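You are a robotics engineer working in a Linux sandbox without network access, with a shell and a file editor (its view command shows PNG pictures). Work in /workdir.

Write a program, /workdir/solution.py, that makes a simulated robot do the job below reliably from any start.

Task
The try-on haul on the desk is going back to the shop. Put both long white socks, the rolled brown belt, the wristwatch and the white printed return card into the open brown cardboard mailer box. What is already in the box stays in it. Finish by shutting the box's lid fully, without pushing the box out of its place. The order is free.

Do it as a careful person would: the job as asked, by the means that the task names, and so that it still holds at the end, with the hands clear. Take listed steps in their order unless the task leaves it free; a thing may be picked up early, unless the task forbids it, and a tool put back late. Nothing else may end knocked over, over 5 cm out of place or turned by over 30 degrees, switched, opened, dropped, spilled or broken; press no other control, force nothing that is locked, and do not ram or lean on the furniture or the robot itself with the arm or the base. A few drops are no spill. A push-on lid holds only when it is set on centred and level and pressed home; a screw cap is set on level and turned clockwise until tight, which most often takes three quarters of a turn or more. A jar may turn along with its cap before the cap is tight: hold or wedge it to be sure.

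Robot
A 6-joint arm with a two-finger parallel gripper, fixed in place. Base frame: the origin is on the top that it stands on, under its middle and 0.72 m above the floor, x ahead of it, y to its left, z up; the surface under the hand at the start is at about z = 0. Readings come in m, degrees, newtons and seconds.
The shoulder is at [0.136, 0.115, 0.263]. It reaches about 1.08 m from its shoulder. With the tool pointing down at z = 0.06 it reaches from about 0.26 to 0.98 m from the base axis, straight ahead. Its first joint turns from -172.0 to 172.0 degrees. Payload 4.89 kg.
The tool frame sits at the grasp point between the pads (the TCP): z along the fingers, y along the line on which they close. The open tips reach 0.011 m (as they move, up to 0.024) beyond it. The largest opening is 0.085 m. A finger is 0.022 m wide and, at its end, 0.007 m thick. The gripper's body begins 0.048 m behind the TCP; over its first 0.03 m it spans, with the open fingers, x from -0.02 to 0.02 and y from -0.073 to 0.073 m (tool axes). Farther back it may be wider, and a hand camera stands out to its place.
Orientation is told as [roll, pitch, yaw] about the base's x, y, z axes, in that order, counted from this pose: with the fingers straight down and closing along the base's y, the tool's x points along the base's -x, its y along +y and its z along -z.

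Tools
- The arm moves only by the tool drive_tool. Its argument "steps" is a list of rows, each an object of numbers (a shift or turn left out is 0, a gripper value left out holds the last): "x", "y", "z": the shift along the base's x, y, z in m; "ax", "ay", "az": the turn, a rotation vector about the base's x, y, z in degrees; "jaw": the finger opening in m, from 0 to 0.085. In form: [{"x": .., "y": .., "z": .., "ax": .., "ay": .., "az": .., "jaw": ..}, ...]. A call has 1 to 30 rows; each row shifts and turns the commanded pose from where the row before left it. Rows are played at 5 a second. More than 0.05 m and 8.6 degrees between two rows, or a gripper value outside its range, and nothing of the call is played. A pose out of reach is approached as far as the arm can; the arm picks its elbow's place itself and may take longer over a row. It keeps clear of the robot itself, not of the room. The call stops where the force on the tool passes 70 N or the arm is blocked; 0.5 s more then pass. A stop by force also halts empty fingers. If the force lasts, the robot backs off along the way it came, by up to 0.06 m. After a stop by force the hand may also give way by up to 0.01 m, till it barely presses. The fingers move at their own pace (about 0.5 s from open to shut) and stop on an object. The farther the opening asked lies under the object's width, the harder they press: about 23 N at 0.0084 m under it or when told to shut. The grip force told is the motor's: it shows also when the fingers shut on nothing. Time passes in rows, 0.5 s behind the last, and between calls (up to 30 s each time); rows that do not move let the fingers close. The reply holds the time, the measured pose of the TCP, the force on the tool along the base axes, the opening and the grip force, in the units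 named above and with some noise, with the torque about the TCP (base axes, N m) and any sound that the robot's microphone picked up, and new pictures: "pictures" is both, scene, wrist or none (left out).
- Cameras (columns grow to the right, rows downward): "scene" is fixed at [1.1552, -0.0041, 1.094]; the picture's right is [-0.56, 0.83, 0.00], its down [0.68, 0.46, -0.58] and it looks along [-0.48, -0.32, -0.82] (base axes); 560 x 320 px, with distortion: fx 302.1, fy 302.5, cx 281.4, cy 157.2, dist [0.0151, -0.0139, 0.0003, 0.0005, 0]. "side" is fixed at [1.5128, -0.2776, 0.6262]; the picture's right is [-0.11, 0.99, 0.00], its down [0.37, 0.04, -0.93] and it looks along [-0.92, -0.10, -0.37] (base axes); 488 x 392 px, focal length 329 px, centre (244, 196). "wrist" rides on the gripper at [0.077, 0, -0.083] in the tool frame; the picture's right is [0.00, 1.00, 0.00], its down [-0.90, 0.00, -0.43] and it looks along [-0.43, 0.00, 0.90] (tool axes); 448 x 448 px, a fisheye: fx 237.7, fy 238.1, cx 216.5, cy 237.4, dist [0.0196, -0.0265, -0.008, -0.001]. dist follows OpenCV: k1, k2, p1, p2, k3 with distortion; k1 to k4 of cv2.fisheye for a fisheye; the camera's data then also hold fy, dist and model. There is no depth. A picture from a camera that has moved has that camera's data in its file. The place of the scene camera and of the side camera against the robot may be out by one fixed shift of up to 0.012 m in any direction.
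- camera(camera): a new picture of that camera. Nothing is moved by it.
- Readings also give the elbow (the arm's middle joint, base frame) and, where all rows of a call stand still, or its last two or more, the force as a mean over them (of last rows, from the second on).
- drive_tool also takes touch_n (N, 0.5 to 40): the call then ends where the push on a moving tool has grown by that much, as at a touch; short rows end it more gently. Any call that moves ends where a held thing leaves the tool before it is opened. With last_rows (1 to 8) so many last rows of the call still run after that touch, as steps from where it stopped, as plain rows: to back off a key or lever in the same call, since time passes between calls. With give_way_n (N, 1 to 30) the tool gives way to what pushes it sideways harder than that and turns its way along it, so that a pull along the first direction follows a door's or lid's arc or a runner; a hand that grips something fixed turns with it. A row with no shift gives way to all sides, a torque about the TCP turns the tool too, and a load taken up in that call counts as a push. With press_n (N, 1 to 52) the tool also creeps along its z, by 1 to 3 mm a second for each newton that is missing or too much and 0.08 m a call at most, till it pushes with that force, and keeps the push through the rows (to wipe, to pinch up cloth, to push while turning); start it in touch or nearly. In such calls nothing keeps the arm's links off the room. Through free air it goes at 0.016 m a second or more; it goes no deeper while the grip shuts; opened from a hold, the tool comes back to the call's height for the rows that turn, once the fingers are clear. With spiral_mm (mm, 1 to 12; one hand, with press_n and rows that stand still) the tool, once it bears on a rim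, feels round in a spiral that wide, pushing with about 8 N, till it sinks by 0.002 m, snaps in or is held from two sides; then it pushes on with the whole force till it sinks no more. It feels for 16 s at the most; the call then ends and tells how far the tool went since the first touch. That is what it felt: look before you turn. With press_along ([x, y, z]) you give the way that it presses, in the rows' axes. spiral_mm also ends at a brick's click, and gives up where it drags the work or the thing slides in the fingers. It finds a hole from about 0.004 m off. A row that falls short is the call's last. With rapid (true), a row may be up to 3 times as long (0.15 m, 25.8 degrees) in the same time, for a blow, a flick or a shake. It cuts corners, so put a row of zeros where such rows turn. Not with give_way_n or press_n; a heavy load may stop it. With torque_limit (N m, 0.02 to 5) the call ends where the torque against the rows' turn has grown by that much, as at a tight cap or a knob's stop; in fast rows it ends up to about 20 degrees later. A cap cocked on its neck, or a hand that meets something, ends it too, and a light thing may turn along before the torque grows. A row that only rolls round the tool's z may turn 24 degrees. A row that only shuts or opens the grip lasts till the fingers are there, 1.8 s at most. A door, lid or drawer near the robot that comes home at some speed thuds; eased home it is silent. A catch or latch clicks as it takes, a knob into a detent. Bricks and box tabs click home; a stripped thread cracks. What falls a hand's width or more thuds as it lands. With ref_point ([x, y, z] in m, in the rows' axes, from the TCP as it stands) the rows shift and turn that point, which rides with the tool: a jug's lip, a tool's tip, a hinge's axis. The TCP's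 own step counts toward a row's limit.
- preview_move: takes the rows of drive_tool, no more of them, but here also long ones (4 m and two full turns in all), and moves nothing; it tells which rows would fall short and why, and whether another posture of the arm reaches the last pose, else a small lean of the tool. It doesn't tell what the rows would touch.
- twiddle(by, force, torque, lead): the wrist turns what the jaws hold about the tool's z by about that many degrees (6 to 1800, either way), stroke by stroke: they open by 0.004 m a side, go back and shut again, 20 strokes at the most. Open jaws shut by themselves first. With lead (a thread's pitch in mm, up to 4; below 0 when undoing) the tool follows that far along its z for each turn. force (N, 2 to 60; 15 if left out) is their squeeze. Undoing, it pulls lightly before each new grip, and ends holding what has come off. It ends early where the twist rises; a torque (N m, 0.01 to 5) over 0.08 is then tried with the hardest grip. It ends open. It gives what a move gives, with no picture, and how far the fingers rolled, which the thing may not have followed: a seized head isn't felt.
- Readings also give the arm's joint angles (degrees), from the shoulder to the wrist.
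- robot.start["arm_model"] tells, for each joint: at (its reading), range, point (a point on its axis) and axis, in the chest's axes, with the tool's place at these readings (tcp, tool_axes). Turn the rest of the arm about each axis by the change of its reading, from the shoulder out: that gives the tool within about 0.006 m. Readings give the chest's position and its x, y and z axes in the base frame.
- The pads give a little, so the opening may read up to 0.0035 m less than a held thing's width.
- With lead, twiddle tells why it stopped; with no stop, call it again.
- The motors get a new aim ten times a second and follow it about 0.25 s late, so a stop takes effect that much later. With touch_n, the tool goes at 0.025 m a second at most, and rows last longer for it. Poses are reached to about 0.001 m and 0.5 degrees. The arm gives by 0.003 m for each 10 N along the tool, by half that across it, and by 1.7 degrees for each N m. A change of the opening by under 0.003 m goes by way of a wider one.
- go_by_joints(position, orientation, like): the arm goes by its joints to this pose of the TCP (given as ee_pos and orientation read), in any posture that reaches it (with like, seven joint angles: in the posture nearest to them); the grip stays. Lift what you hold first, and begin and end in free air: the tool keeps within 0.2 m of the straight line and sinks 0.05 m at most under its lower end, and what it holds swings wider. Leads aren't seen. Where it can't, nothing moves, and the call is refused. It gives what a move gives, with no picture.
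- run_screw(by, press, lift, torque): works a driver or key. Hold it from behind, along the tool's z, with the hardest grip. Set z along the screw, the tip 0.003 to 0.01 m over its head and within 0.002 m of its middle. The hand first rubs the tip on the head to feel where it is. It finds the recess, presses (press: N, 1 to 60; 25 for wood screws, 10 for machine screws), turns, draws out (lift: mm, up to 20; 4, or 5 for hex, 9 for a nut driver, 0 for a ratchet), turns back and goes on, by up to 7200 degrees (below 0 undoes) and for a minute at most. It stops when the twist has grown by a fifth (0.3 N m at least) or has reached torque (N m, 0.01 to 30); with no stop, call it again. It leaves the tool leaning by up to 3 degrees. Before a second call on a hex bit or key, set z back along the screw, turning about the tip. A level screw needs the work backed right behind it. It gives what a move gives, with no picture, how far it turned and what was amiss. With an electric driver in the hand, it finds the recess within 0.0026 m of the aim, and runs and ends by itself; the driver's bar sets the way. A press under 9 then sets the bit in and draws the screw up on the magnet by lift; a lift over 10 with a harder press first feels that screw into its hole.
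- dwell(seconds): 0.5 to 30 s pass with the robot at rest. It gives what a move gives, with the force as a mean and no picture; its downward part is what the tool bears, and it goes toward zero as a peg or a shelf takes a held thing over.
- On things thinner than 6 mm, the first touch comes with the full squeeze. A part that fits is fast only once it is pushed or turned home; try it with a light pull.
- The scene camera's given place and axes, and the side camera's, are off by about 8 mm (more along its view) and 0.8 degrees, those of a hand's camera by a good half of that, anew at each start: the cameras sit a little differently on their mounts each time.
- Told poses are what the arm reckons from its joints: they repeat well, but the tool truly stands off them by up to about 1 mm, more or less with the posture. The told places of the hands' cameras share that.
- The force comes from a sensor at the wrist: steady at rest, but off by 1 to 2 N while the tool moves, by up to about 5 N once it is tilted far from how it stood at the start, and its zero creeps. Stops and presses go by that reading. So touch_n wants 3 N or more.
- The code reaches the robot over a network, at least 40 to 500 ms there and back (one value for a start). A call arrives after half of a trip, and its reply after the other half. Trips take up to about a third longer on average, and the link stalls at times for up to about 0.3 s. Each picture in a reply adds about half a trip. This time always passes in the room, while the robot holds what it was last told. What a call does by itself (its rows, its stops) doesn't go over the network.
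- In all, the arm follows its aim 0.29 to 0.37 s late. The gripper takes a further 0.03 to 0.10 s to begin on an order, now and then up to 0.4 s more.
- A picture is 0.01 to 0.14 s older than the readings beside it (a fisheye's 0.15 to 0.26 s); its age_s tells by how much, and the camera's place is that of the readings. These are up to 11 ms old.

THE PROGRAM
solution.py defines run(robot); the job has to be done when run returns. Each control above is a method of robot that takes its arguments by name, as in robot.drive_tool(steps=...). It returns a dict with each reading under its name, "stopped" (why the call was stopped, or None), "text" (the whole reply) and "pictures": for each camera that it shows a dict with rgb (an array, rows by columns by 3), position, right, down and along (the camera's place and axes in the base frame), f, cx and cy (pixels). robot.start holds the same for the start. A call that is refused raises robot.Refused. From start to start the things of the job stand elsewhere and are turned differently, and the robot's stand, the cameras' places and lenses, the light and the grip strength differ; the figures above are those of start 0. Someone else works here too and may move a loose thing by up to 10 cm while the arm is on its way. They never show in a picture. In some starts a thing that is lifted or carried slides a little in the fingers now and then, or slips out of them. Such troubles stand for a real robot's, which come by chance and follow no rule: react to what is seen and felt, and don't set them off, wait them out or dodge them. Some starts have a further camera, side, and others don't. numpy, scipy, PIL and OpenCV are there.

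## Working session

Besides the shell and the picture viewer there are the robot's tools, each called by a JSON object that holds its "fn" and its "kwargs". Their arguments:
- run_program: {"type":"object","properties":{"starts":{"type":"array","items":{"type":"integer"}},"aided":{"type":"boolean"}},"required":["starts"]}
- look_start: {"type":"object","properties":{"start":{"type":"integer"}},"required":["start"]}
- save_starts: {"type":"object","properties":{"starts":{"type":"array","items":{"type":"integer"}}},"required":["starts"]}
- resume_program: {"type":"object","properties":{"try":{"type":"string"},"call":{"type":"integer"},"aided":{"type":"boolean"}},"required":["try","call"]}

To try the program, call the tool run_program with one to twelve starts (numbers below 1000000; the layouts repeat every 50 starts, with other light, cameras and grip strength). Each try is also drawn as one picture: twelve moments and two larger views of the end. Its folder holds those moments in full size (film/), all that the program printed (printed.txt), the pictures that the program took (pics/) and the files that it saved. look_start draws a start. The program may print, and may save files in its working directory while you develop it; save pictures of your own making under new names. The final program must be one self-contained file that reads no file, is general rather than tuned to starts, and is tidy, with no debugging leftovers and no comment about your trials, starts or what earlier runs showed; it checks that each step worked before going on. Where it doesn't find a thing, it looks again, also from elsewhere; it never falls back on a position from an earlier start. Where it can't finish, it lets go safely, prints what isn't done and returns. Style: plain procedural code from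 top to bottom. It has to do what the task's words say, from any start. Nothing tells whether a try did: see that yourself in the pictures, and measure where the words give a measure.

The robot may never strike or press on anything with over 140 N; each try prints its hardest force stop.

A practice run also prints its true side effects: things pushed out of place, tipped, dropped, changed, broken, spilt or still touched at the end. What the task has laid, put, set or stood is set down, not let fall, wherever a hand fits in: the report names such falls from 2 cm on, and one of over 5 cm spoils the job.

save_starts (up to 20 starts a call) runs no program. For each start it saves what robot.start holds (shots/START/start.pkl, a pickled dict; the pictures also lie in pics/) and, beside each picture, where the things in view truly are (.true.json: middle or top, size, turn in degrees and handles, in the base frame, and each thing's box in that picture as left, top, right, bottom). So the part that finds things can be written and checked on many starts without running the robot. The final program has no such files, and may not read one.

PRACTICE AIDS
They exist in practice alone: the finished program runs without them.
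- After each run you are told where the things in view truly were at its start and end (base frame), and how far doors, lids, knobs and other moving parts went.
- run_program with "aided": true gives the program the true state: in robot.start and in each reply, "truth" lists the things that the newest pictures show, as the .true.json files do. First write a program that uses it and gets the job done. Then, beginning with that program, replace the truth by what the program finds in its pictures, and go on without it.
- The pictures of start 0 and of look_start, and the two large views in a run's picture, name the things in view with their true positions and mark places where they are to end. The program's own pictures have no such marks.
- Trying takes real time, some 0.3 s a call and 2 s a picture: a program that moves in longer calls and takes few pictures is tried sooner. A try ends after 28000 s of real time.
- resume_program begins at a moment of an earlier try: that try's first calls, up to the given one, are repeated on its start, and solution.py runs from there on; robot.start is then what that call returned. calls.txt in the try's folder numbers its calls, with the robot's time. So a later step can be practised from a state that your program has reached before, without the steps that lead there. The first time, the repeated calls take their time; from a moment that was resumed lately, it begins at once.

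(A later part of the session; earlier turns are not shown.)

View /workdir/dev/a.png

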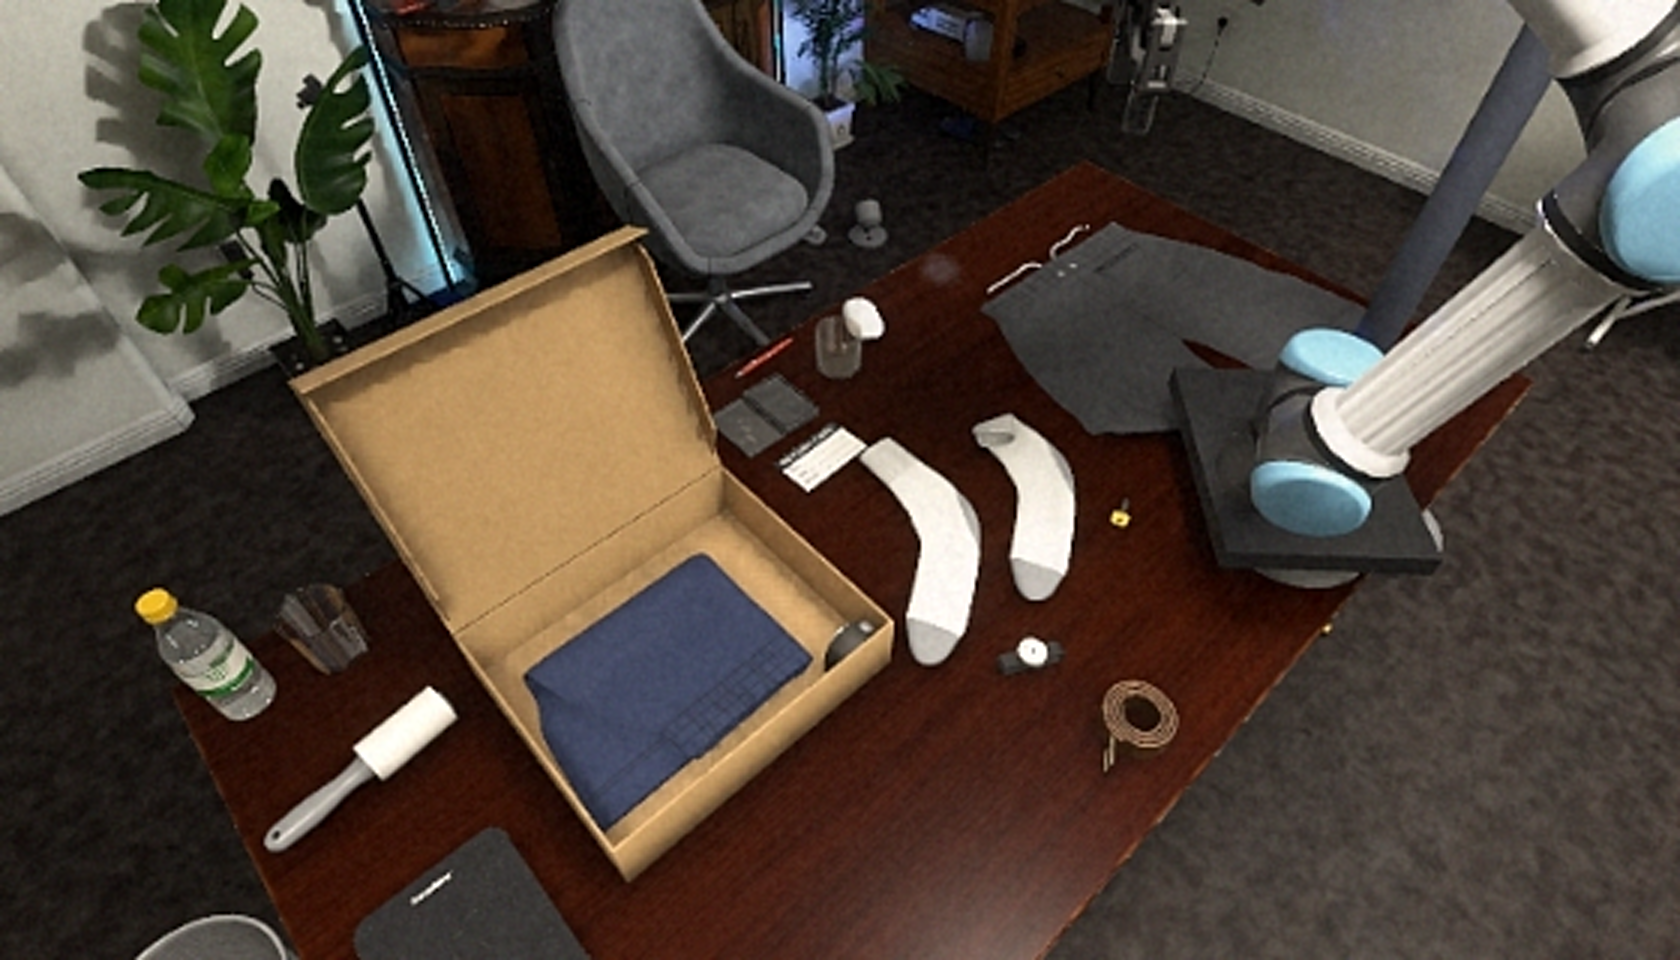

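View /workdir/dev/b.png

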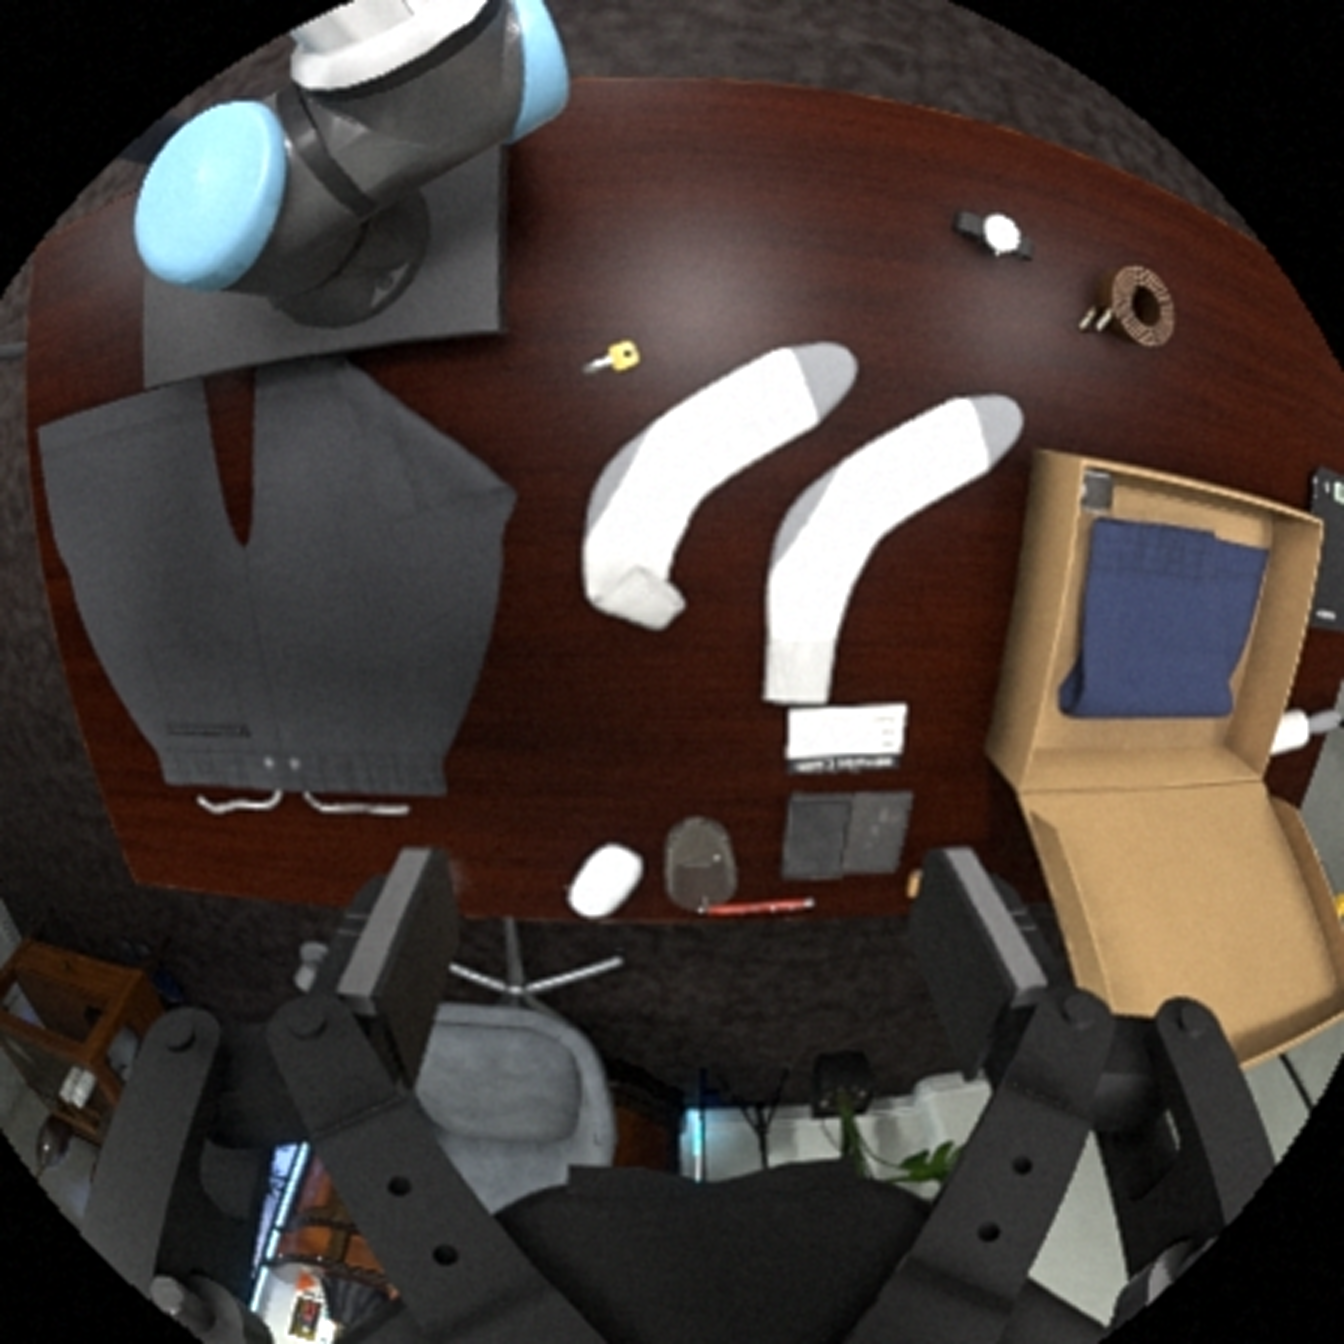

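View /workdir/dev/sheet.png

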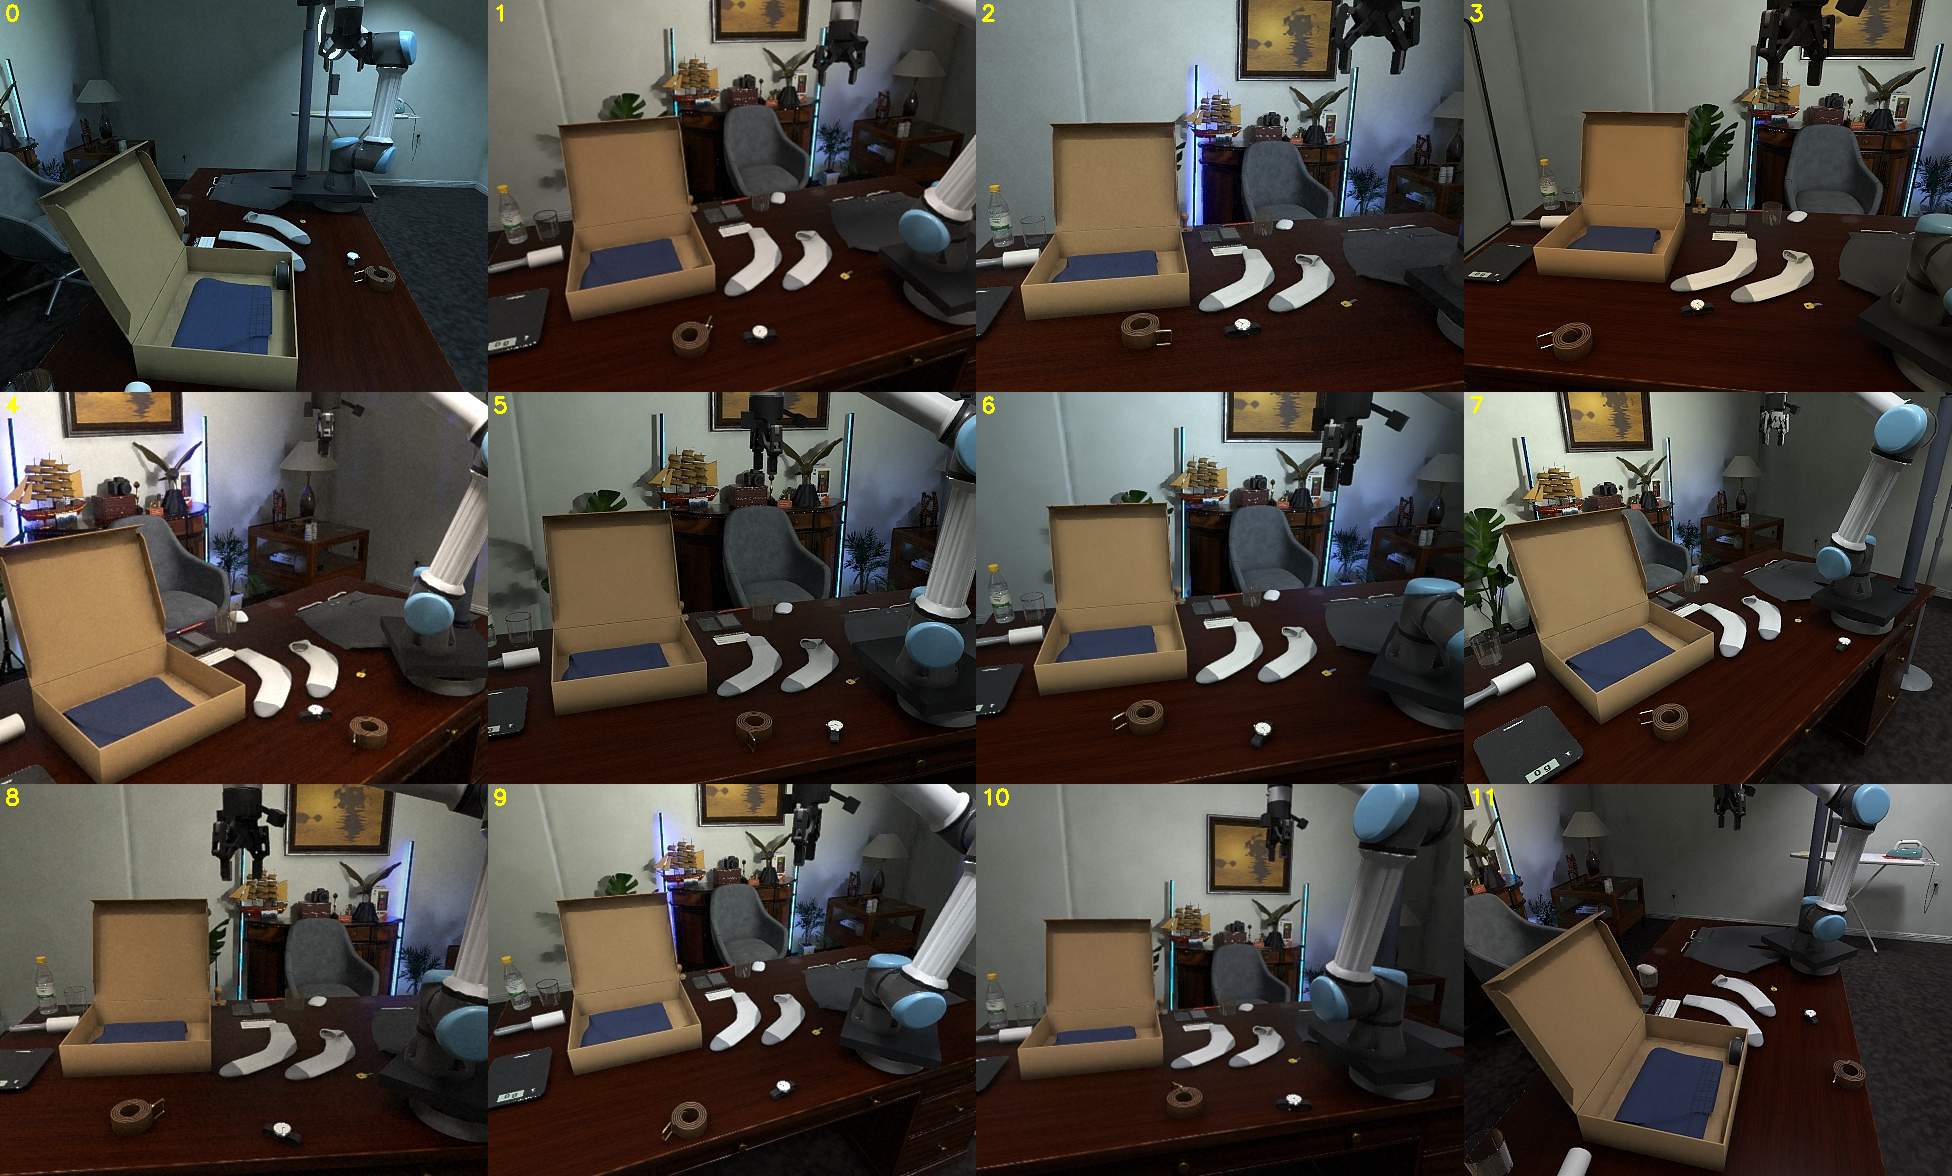

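```bash
cd /workdir; cat > dev/lib.py <<'E'
import numpy as np
import cv2
from scipy.spatial.transform import Rotation as Rot

DOWN = np.diag([-1.0, 1.0, -1.0])
UP = np.array([0.0, 0.0, 1.0])
S = {}

def rot(axis, deg):
    a = np.array(axis, float)
    return Rot.from_rotvec(a / np.linalg.norm(a) * np.radians(deg)).as_matrix()

def tool(yaw, pitch=0.0, roll=0.0):
    return Rot.from_euler('xyz', [roll, pitch, yaw], degrees=True).as_matrix() @ DOWN

def note(r):
    S['r'] = r
    S['p'] = np.array(r['ee_pos'], float)
    S['R'] = Rot.from_euler('xyz', r['orientation'], degrees=True).as_matrix() @ DOWN
    return r

def rows_to(p0, R0, p1, R1, step=0.045, turn=8.0, jaw=None):
    d = np.array(p1, float) - p0
    w = np.degrees(Rot.from_matrix(R1 @ R0.T).as_rotvec())
    n = int(max(1, np.ceil(np.linalg.norm(d) / step), np.ceil(np.linalg.norm(w) / turn)))
    row = dict(zip(('x', 'y', 'z', 'ax', 'ay', 'az'), map(float, np.r_[d, w] / n)))
    if jaw is not None: row['jaw'] = float(jaw)
    return [dict(row) for _ in range(n)]

def drive(rows, **kw):
    pics = kw.pop('pictures', 'none')
    for i in range(0, len(rows), 30):
        r = note(S['robot'].drive_tool(steps=rows[i:i + 30], pictures=pics if i + 30 >= len(rows) else 'none', **kw))
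        if r['stopped']: break
    return r

def go(p=None, R=None, step=0.045, turn=8.0, jaw=None, **kw):
    p = S['p'] if p is None else p
    R = S['R'] if R is None else R
    return drive(rows_to(S['p'], S['R'], p, R, step, turn, jaw), **kw)

def snap(name='wrist'):
    r = S['robot'].camera(camera=name)
    return r['pictures'][name]

def show(tag=''):
    r = S['r']
    print(tag, 't', r['time'], 'p', r['ee_pos'], 'o', r['orientation'], 'F', r['contact_force'], 'M', r['moment'], 'w', r['width'], 'g', r['gripper_force'], 'q', r['joint angles'], 'stop', r['stopped'])

def project(cam, P):
    d = np.asarray(P, float) - np.asarray(cam['position'])
    x, y, z = d @ np.asarray(cam['right']), d @ np.asarray(cam['down']), d @ np.asarray(cam['along'])
    k = cam.get('dist')
    if cam.get('model') == 'fisheye':
        r = np.hypot(x, y) + 1e-12
        t = np.arctan2(r, z)
        t2 = np.minimum(t, 1.25) ** 2
        s = t * (1 + t2 * (k[0] + t2 * (k[1] + t2 * (k[2] + t2 * k[3])))) / r
        a, b = x * s, y * s
    else:
        z = np.maximum(z, 1e-3)
        a, b = x / z, y / z
        if k is not None:
            r2 = np.minimum(a * a + b * b, 2.5)
            s = 1 + r2 * (k[0] + r2 * (k[1] + r2 * k[4]))
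            a, b = a * s + 2 * k[2] * a * b + k[3] * (r2 + 2 * a * a), b * s + k[2] * (r2 + 2 * b * b) + 2 * k[3] * a * b
    return np.stack([cam['f'] * a + cam['cx'], cam.get('fy', cam['f']) * b + cam['cy']], -1)

def rays(cam, uv):
    uv = np.asarray(uv, float)
    a, b = (uv[..., 0] - cam['cx']) / cam['f'], (uv[..., 1] - cam['cy']) / cam.get('fy', cam['f'])
    k = cam.get('dist')
    if cam.get('model') == 'fisheye':
        r = np.hypot(a, b) + 1e-12
        t = r.copy()
        for _ in range(12):
            t2 = np.minimum(t, 1.25) ** 2
            t = r / (1 + t2 * (k[0] + t2 * (k[1] + t2 * (k[2] + t2 * k[3]))))
        x, y, z = a / r * np.sin(t), b / r * np.sin(t), np.cos(t)
    else:
        x, y, z = a, b, np.ones_like(a)
        if k is not None:
            for _ in range(8):
                r2 = x * x + y * y
                s = 1 + r2 * (k[0] + r2 * (k[1] + r2 * k[4]))
                x, y = (a - 2 * k[2] * x * y - k[3] * (r2 + 2 * x * x)) / s, (b - k[2] * (r2 + 2 * y * y) - 2 * k[3] * x * y) / s
    d = x[..., None] * np.asarray(cam['right']) + y[..., None] * np.asarray(cam['down']) + z[..., None] * np.asarray(cam['along'])
    return d / np.linalg.norm(d, axis=-1, keepdims=True)

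def on_plane(cam, uv, z):
    d = rays(cam, uv)
    c = np.asarray(cam['position'], float)
    return c + d * ((z - c[2]) / np.minimum(d[..., 2], -1e-3))[..., None]
E
cat > dev/m1.py <<'E'

def run(robot):
    S['robot'] = robot
    note(robot.start)
    show('start')
    def view(p, R, tag):
        r = go(p, R); show(tag); r = robot.camera(camera='wrist'); print(r['text'])
    view([0.55, -0.2, 0.45], tool(0), 'over')
    view([0.6, -0.0, 0.2], tool(0), 'belt/watch')
    view([0.68, 0.02, 0.08], tool(0), 'belt')
    view([0.56, -0.02, 0.08], tool(0), 'watch')
    view([0.50, -0.3, 0.2], tool(0), 'socks')
    view([0.50, -0.555, 0.10], tool(0), 'card')
    view([0.50, -0.555, 0.03], tool(0), 'card')
    view([0.50, -0.555, 0.3], tool(0), 'card')
    view([0.45, -0.555, 0.3], tool(0, -50), 'lid side')
    view([0.5, -0.4, 0.35], tool(0, 0), 'box')
    view([0.8, -0.38, 0.25], tool(0, 0), 'box')
    view([0.8, -0.38, 0.25], tool(-90, 0), 'box')
    view([0.8, -0.38, 0.25], tool(-90, -50), 'lid')
    view([0.7, -0.3, 0.3], tool(0, 0), 'back')
    for p, o in (([0.55, 0.13, 0.0], (-90, -90)), ([0.55, 0.13, 0.0], (-90, -60))):
        for rr in (90, -90):
            R = tool(o[0], o[1]) @ rot([0, 0, 1], rr)
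            print(p, o, rr, robot.preview_move(steps=rows_to(S['p'], S['R'], p, R, 0.1, 20))['text'])
E
cat dev/lib.py dev/m1.py > solution.py
```

```text
(no output)
```

{"fn": "run_program", "kwargs": {"starts": [0], "aided": true}}

```text
start 0: the program ran to its end; ended at 35 s after 32 calls; force stops 0; side effects: none; picture: runs/003_start0/film.png
truly, at the start (base frame, m): white sock middle [0.461, -0.327, 0.008], its own corners (two of the hem, then the upper outer ends) [[0.605, -0.194, 0.01], [0.39, -0.296, 0.009], [0.366, -0.502, 0.01], [0.428, -0.502, 0.011]], the middle of its top edge [0.487, -0.316, 0.006], 100% lying open; mailer box middle [0.83, -0.4, 0.048], turned 180.0 degrees; white sock middle [0.29, -0.29, 0.01], its own corners (two of the hem, then the upper outer ends) [[0.43, -0.164, 0.01], [0.215, -0.266, 0.009], [0.235, -0.363, 0.032], [0.278, -0.399, 0.026]], the middle of its top edge [0.312, -0.286, 0.006], 96% lying open; rolled belt middle [0.635, 0.021, 0.019], turned -90.0 degrees; wristwatch middle [0.522, -0.02, 0.014], turned 163.0 degrees; return card middle [0.46, -0.555, 0.0], its own corners [[0.521, -0.514, 0.0], [0.394, -0.521, 0.0], [0.398, -0.596, 0.0], [0.525, -0.59, 0.0]], 100% lying open; mailer lid middle [0.83, -0.639, 0.276], turned to 112.0 degrees (shut 0.0, open 112.0)
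truly, at the end (base frame, m): white sock middle [0.461, -0.327, 0.008], its own corners (two of the hem, then the upper outer ends) [[0.605, -0.194, 0.01], [0.39, -0.296, 0.009], [0.366, -0.502, 0.01], [0.428, -0.502, 0.011]], the middle of its top edge [0.487, -0.316, 0.006], 100% lying open; mailer box middle [0.83, -0.4, 0.048], turned 180.0 degrees; white sock middle [0.29, -0.29, 0.01], its own corners (two of the hem, then the upper outer ends) [[0.43, -0.164, 0.01], [0.215, -0.266, 0.009], [0.235, -0.363, 0.032], [0.278, -0.399, 0.026]], the middle of its top edge [0.312, -0.286, 0.006], 96% lying open; rolled belt middle [0.635, 0.021, 0.019], turned -90.0 degrees; wristwatch middle [0.522, -0.02, 0.014], turned 163.0 degrees; return card middle [0.46, -0.555, 0.0], its own corners [[0.521, -0.514, 0.0], [0.394, -0.521, 0.0], [0.398, -0.596, 0.0], [0.525, -0.59, 0.0]], 100% lying open; mailer lid middle [0.83, -0.639, 0.276], turned to 112.0 degrees (shut 0.0, open 112.0); tape measure middle [0.67, -0.26, 0.037], turned -180.0 degrees; navy shorts middle [0.846, -0.402, 0.014], its own corners (two of the hem, then the upper outer ends) [[1.024, -0.291, 0.006], [1.014, -0.291, 0.011], [0.896, -0.283, 0.018], [0.904, -0.289, 0.02]], the middle of its top edge [0.706, -0.294, 0.017], 30% lying open
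truly, parts that move: mailer lid turns from 0 (shut) to 112 (open) degrees: 112 at the start, 112 to 112 on the way, 112 at the end; mouse wheel turns from 0 (shut) to 360 (open) degrees: -0 at the start, -0 to -0 on the way, -0 at the end; parcel scale tare button slides from 0 (shut) to 2 (open) mm: -0 at the start, -0 to -0 on the way, -0 at the end
.0] w 0.0852 g 0.1 q [-18.0, 23.5, 0.0, 124.1, 148.0, 89.6, -18.4] stop None
taken
socks t 9.8 p [0.4996, -0.3008, 0.2003] o [0.2, -0.1, 0.0] F [0.1, 0.1, -0.1] M [-0.02, 0.03, -0.01] w 0.0852 g 0.1 q [-49.0, 13.7, 0.0, 112.8, 126.5, 89.8, -49.0] stop None
taken
card t 13.0 p [0.5007, -0.5541, 0.1007] o [-0.4, 0.2, 0.0] F [0.3, -0.1, -0.1] M [0.01, 0.07, -0.01] w 0.0852 g 0.1 q [-62.3, 41.7, 0.0, 85.7, 127.6, 90.4, -62.3] stop None
taken
card t 14.5 p [0.5002, -0.5552, 0.0301] o [-0.1, -0.2, 0.0] F [0.1, 0.1, 0.1] M [-0.01, 0.02, 0.02] w 0.0852 g 0.1 q [-62.5, 48.0, 0.0, 86.6, 134.7, 89.9, -62.5] stop None
taken
card t 17.5 p [0.4998, -0.556, 0.2988] o [0.1, -0.1, 0.0] F [-0.1, 0.1, 0.0] M [-0.03, -0.01, -0.01] w 0.0852 g 0.0 q [-62.6, 30.3, 0.0, 72.8, 103.1, 89.9, -62.6] stop None
taken
lid side t 19.8 p [0.45, -0.5549, 0.3003] o [0.4, -49.7, -0.3] F [-1.2, -0.3, 2.4] M [0.02, 0.18, 0.01] w 0.0852 g 0.0 q [-82.8, 20.9, 0.0, 102.8, 131.8, 40.8, -78.9] stop None
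taken
box t 22.3 p [0.5003, -0.3999, 0.3503] o [-0.2, 0.0, 0.2] F [0.0, -0.1, 0.4] M [0.01, 0.0, -0.01] w 0.0852 g 0.0 q [-55.2, 13.1, 0.0, 89.4, 102.7, 90.1, -55.4] stop None
taken
box t 24.8 p [0.8003, -0.3792, 0.2496] o [-0.1, 0.2, 0.2] F [-0.1, 0.2, -0.4] M [-0.05, -0.02, 0.0] w 0.0852 g 0.0 q [-36.3, 51.3, 0.0, 44.2, 95.3, 90.2, -36.6] stop None
taken
box t 28.1 p [0.7997, -0.3813, 0.2503] o [0.2, -0.3, -90.5] F [0.1, 0.2, 0.0] M [-0.03, 0.02, 0.01] w 0.0852 g 0.0 q [-36.5, 51.0, 0.0, 44.7, 96.0, 90.1, 54.0] stop None
taken
lid t 30.4 p [0.7998, -0.3796, 0.2495] o [-0.5, -49.6, -89.7] F [-1.2, 0.8, 0.7] M [0.02, -0.15, 0.15] w 0.0852 g 0.0 q [-24.8, 48.4, 0.0, 69.4, 143.9, 133.9, 54.4] stop None
taken
back t 33.9 p [0.7003, -0.3005, 0.3004] o [0.2, -0.3, 0.0] F [0.2, -0.6, -0.3] M [0.09, 0.04, 0.01] w 0.0852 g 0.1 q [-36.2, 29.9, 0.0, 73.2, 103.3, 89.6, -36.2] stop None
taken
[0.55, 0.13, 0.0] (-90, -90) 90 would fall short: row 7, 8, 9 (row 7: the arm would meet the robot's body; short by 0.042 m and 14.0 degrees; another posture of the arm reaches the last pose)
[0.55, 0.13, 0.0] (-90, -90) -90 would fall short: row 5, 6 (row 5: the arm would meet the robot's body; short by 0.051 m and 9.0 degrees; another posture of the arm reaches the last pose)
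[0.55, 0.13, 0.0] (-90, -60) 90 would fall short: row 8, 9 (row 8: joint 6 at its end (1 is at the shoulder); short by 0.006 m and 2.0 degrees; another posture of the arm reaches the last pose)
[0.55, 0.13, 0.0] (-90, -60) -90 every row is in reach
```

```bash
cd /workdir; ls runs/003_start0 runs/003_start0/*/ | head -80; cat runs/003_start0/calls.txt | head -20; head -c 2500 runs/003_start0/printed.txt
cat > dev/mont.py <<'E'
import sys,cv2,numpy as np,os
out=sys.argv[1]; nc=int(sys.argv[2]); sc=float(sys.argv[3]); fs=sys.argv[4:]
ims=[]
for f in fs:
    im=cv2.imread(f)
    im=cv2.resize(im,None,fx=sc,fy=sc,interpolation=cv2.INTER_CUBIC if sc>1 else cv2.INTER_AREA)
    cv2.putText(im,f.replace('runs/','').replace('/pics','')[:-4][-34:],(4,14),0,0.45,(0,255,255),1)
    ims.append(im)
H=max(i.shape[0] for i in ims);W=max(i.shape[1] for i in ims)
nr=(len(ims)+nc-1)//nc
o=np.zeros((nr*H,nc*W,3),np.uint8)
for k,im in enumerate(ims): o[k//nc*H:k//nc*H+im.shape[0],k%nc*W:k%nc*W+im.shape[1]]=im
cv2.imwrite(out,o)
E
python3 dev/mont.py dev/a.png 4 1 $(ls runs/003_start0/pics/*wrist.png)
```

```text
runs/003_start0:
calls.txt
film
film.png
pics
printed.txt
solution.py

runs/003_start0/film/:
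00_0s.png
01_6s.png
02_6s.png
03_13s.png
04_13s.png
05_20s.png
06_20s.png
07_25s.png
08_25s.png
09_30s.png
10_30s.png
11_35s.png

runs/003_start0/pics/:
000_scene.json
000_scene.png
000_side.json
000_side.png
000_wrist.json
000_wrist.png
002_wrist.json
002_wrist.png
004_wrist.json
004_wrist.png
007_wrist.json
007_wrist.png
009_wrist.json
009_wrist.png
011_wrist.json
011_wrist.png
014_wrist.json
014_wrist.png
016_wrist.json
016_wrist.png
018_wrist.json
018_wrist.png
021_wrist.json
021_wrist.png
023_wrist.json
023_wrist.png
026_wrist.json
026_wrist.png
028_wrist.json
028_wrist.png
031_wrist.json
031_wrist.png
033_wrist.json
033_wrist.png
1 1.7 s drive_tool
2 1.8 s camera
3 4.2 s drive_tool
4 4.4 s camera
5 6.0 s drive_tool
6 6.1 s camera
7 7.5 s drive_tool
8 7.6 s camera
9 9.8 s drive_tool
10 9.9 s camera
11 13.0 s drive_tool
12 13.3 s camera
13 14.5 s drive_tool
14 14.6 s camera
15 17.5 s drive_tool
16 17.6 s camera
17 19.8 s drive_tool
18 19.9 s camera
19 22.3 s drive_tool
20 22.4 s camera
start t 0.0 p [0.4626, -0.1047, 0.6208] o [0.0, 0.0, -0.1] F [0.0, 0.0, 0.0] M [0.0, 0.0, 0.0] w 0.0852 g 0.1 q [-33.4, -7.4, 0.0, 70.4, 62.9, 90.0, -33.3] stop None
over t 1.7 p [0.5501, -0.2002, 0.4504] o [0.1, 0.1, -0.1] F [0.4, 0.1, 0.2] M [-0.03, 0.06, 0.0] w 0.0852 g 0.1 q [-36.9, 2.8, 0.0, 86.4, 89.0, 90.0, -36.8] stop None
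taken
belt/watch t 4.2 p [0.5998, 0.0007, 0.1992] o [-0.1, 0.1, -0.1] F [0.0, 0.1, 0.2] M [-0.01, 0.0, 0.0] w 0.0852 g 0.1 q [-14.2, 14.7, 0.0, 111.7, 126.3, 90.1, -14.2] stop None
taken
belt t 6.0 p [0.6807, 0.0194, 0.0799] o [0.0, 0.2, -0.1] F [0.3, -0.2, 0.4] M [0.02, 0.04, 0.01] w 0.0852 g 0.0 q [-10.6, 34.9, 0.0, 102.8, 137.4, 90.1, -10.6] stop None
taken
watch t 7.5 p [0.5593, -0.0202, 0.0802] o [0.2, -0.5, 0.4] F [0.5, -0.2, 0.2] M [0.04, 0.09, 0.0] w 0.0852 g 0.1 q [-18.0, 23.5, 0.0, 124.1, 148.0, 89.6, -18.4] stop None
taken
socks t 9.8 p [0.4996, -0.3008, 0.2003] o [0.2, -0.1, 0.0] F [0.1, 0.1, -0.1] M [-0.02, 0.03, -0.01] w 0.0852 g 0.1 q [-49.0, 13.7, 0.0, 112.8, 126.5, 89.8, -49.0] stop None
taken
card t 13.0 p [0.5007, -0.5541, 0.1007] o [-0.4, 0.2, 0.0] F [0.3, -0.1, -0.1] M [0.01, 0.07, -0.01] w 0.0852 g 0.1 q [-62.3, 41.7, 0.0, 85.7, 127.6, 90.4, -62.3] stop None
taken
card t 14.5 p [0.5002, -0.5552, 0.0301] o [-0.1, -0.2, 0.0] F [0.1, 0.1, 0.1] M [-0.01, 0.02, 0.02] w 0.0852 g 0.1 q [-62.5, 48.0, 0.0, 86.6, 134.7, 89.9, -62.5] stop None
taken
card t 17.5 p [0.4998, -0.556, 0.2988] o [0.1, -0.1, 0.0] F [-0.1, 0.1, 0.0] M [-0.03, -0.01, -0.01] w 0.0852 g 0.0 q [-62.6, 30.3, 0.0, 72.8, 103.1, 89.9, -62.6] stop None
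taken
lid side t 19.8 p [0.45, -0.5549, 0.3003] o [0.4, -49.7, -0.3] F [-1.2, -0.3, 2.4] M [0.02, 0.18, 0.01] w 0.0852 g 0.0 q [-82.8, 20.9, 0.0, 102.8, 131.8, 40.8, -78.9] stop None
taken
box t 22.3 p [0.5003, -0.3999, 0.3503] o [-0.2, 0.0, 0.2] F [0.0, -0.1, 0.4] M [0.01, 0.0, -0.01] w 0.0852 g 0.0 q [-55.2, 13.1, 0.0, 89.4, 102.7, 90.1, -55.4] stop None
taken
box t 24.8 p [0.8003, -0.3792, 0.2496] o [-0.1, 0.2, 0.2] F [-0.1, 0.2, -0.4] M [-0.05, -0.02, 0.0] w 0.0852 g 0.0 q [-36.3, 51.3, 0.0, 44.2, 95.3, 90.2, -36.6] stop None
taken
box t 28.1 p [0.7997, -0.3813, 0.2503] o [0.2, -0.3, -90.5] F [0.1, 0.2, 0.0] M [-0.03, 0.02, 0.01] w 0.0852 g 0.0 q [-36.5, 51.0, 0.0, 44.7, 96.0, 90.1, 54.0] stop None
taken
lid t 30.4 p [0.7998, -0.3796, 0.2495] o [-0.5, -49.6, -89.7] F [-1.2, 0.8, 0.7] M [0.02, -0.15, 0.15] w 0.0852 g 0.0 q [-24.8, 48.4, 0.0, 69.4, 143.9, 133.9, 54.4] stop None
taken
back t 33.9 p [0.7
```

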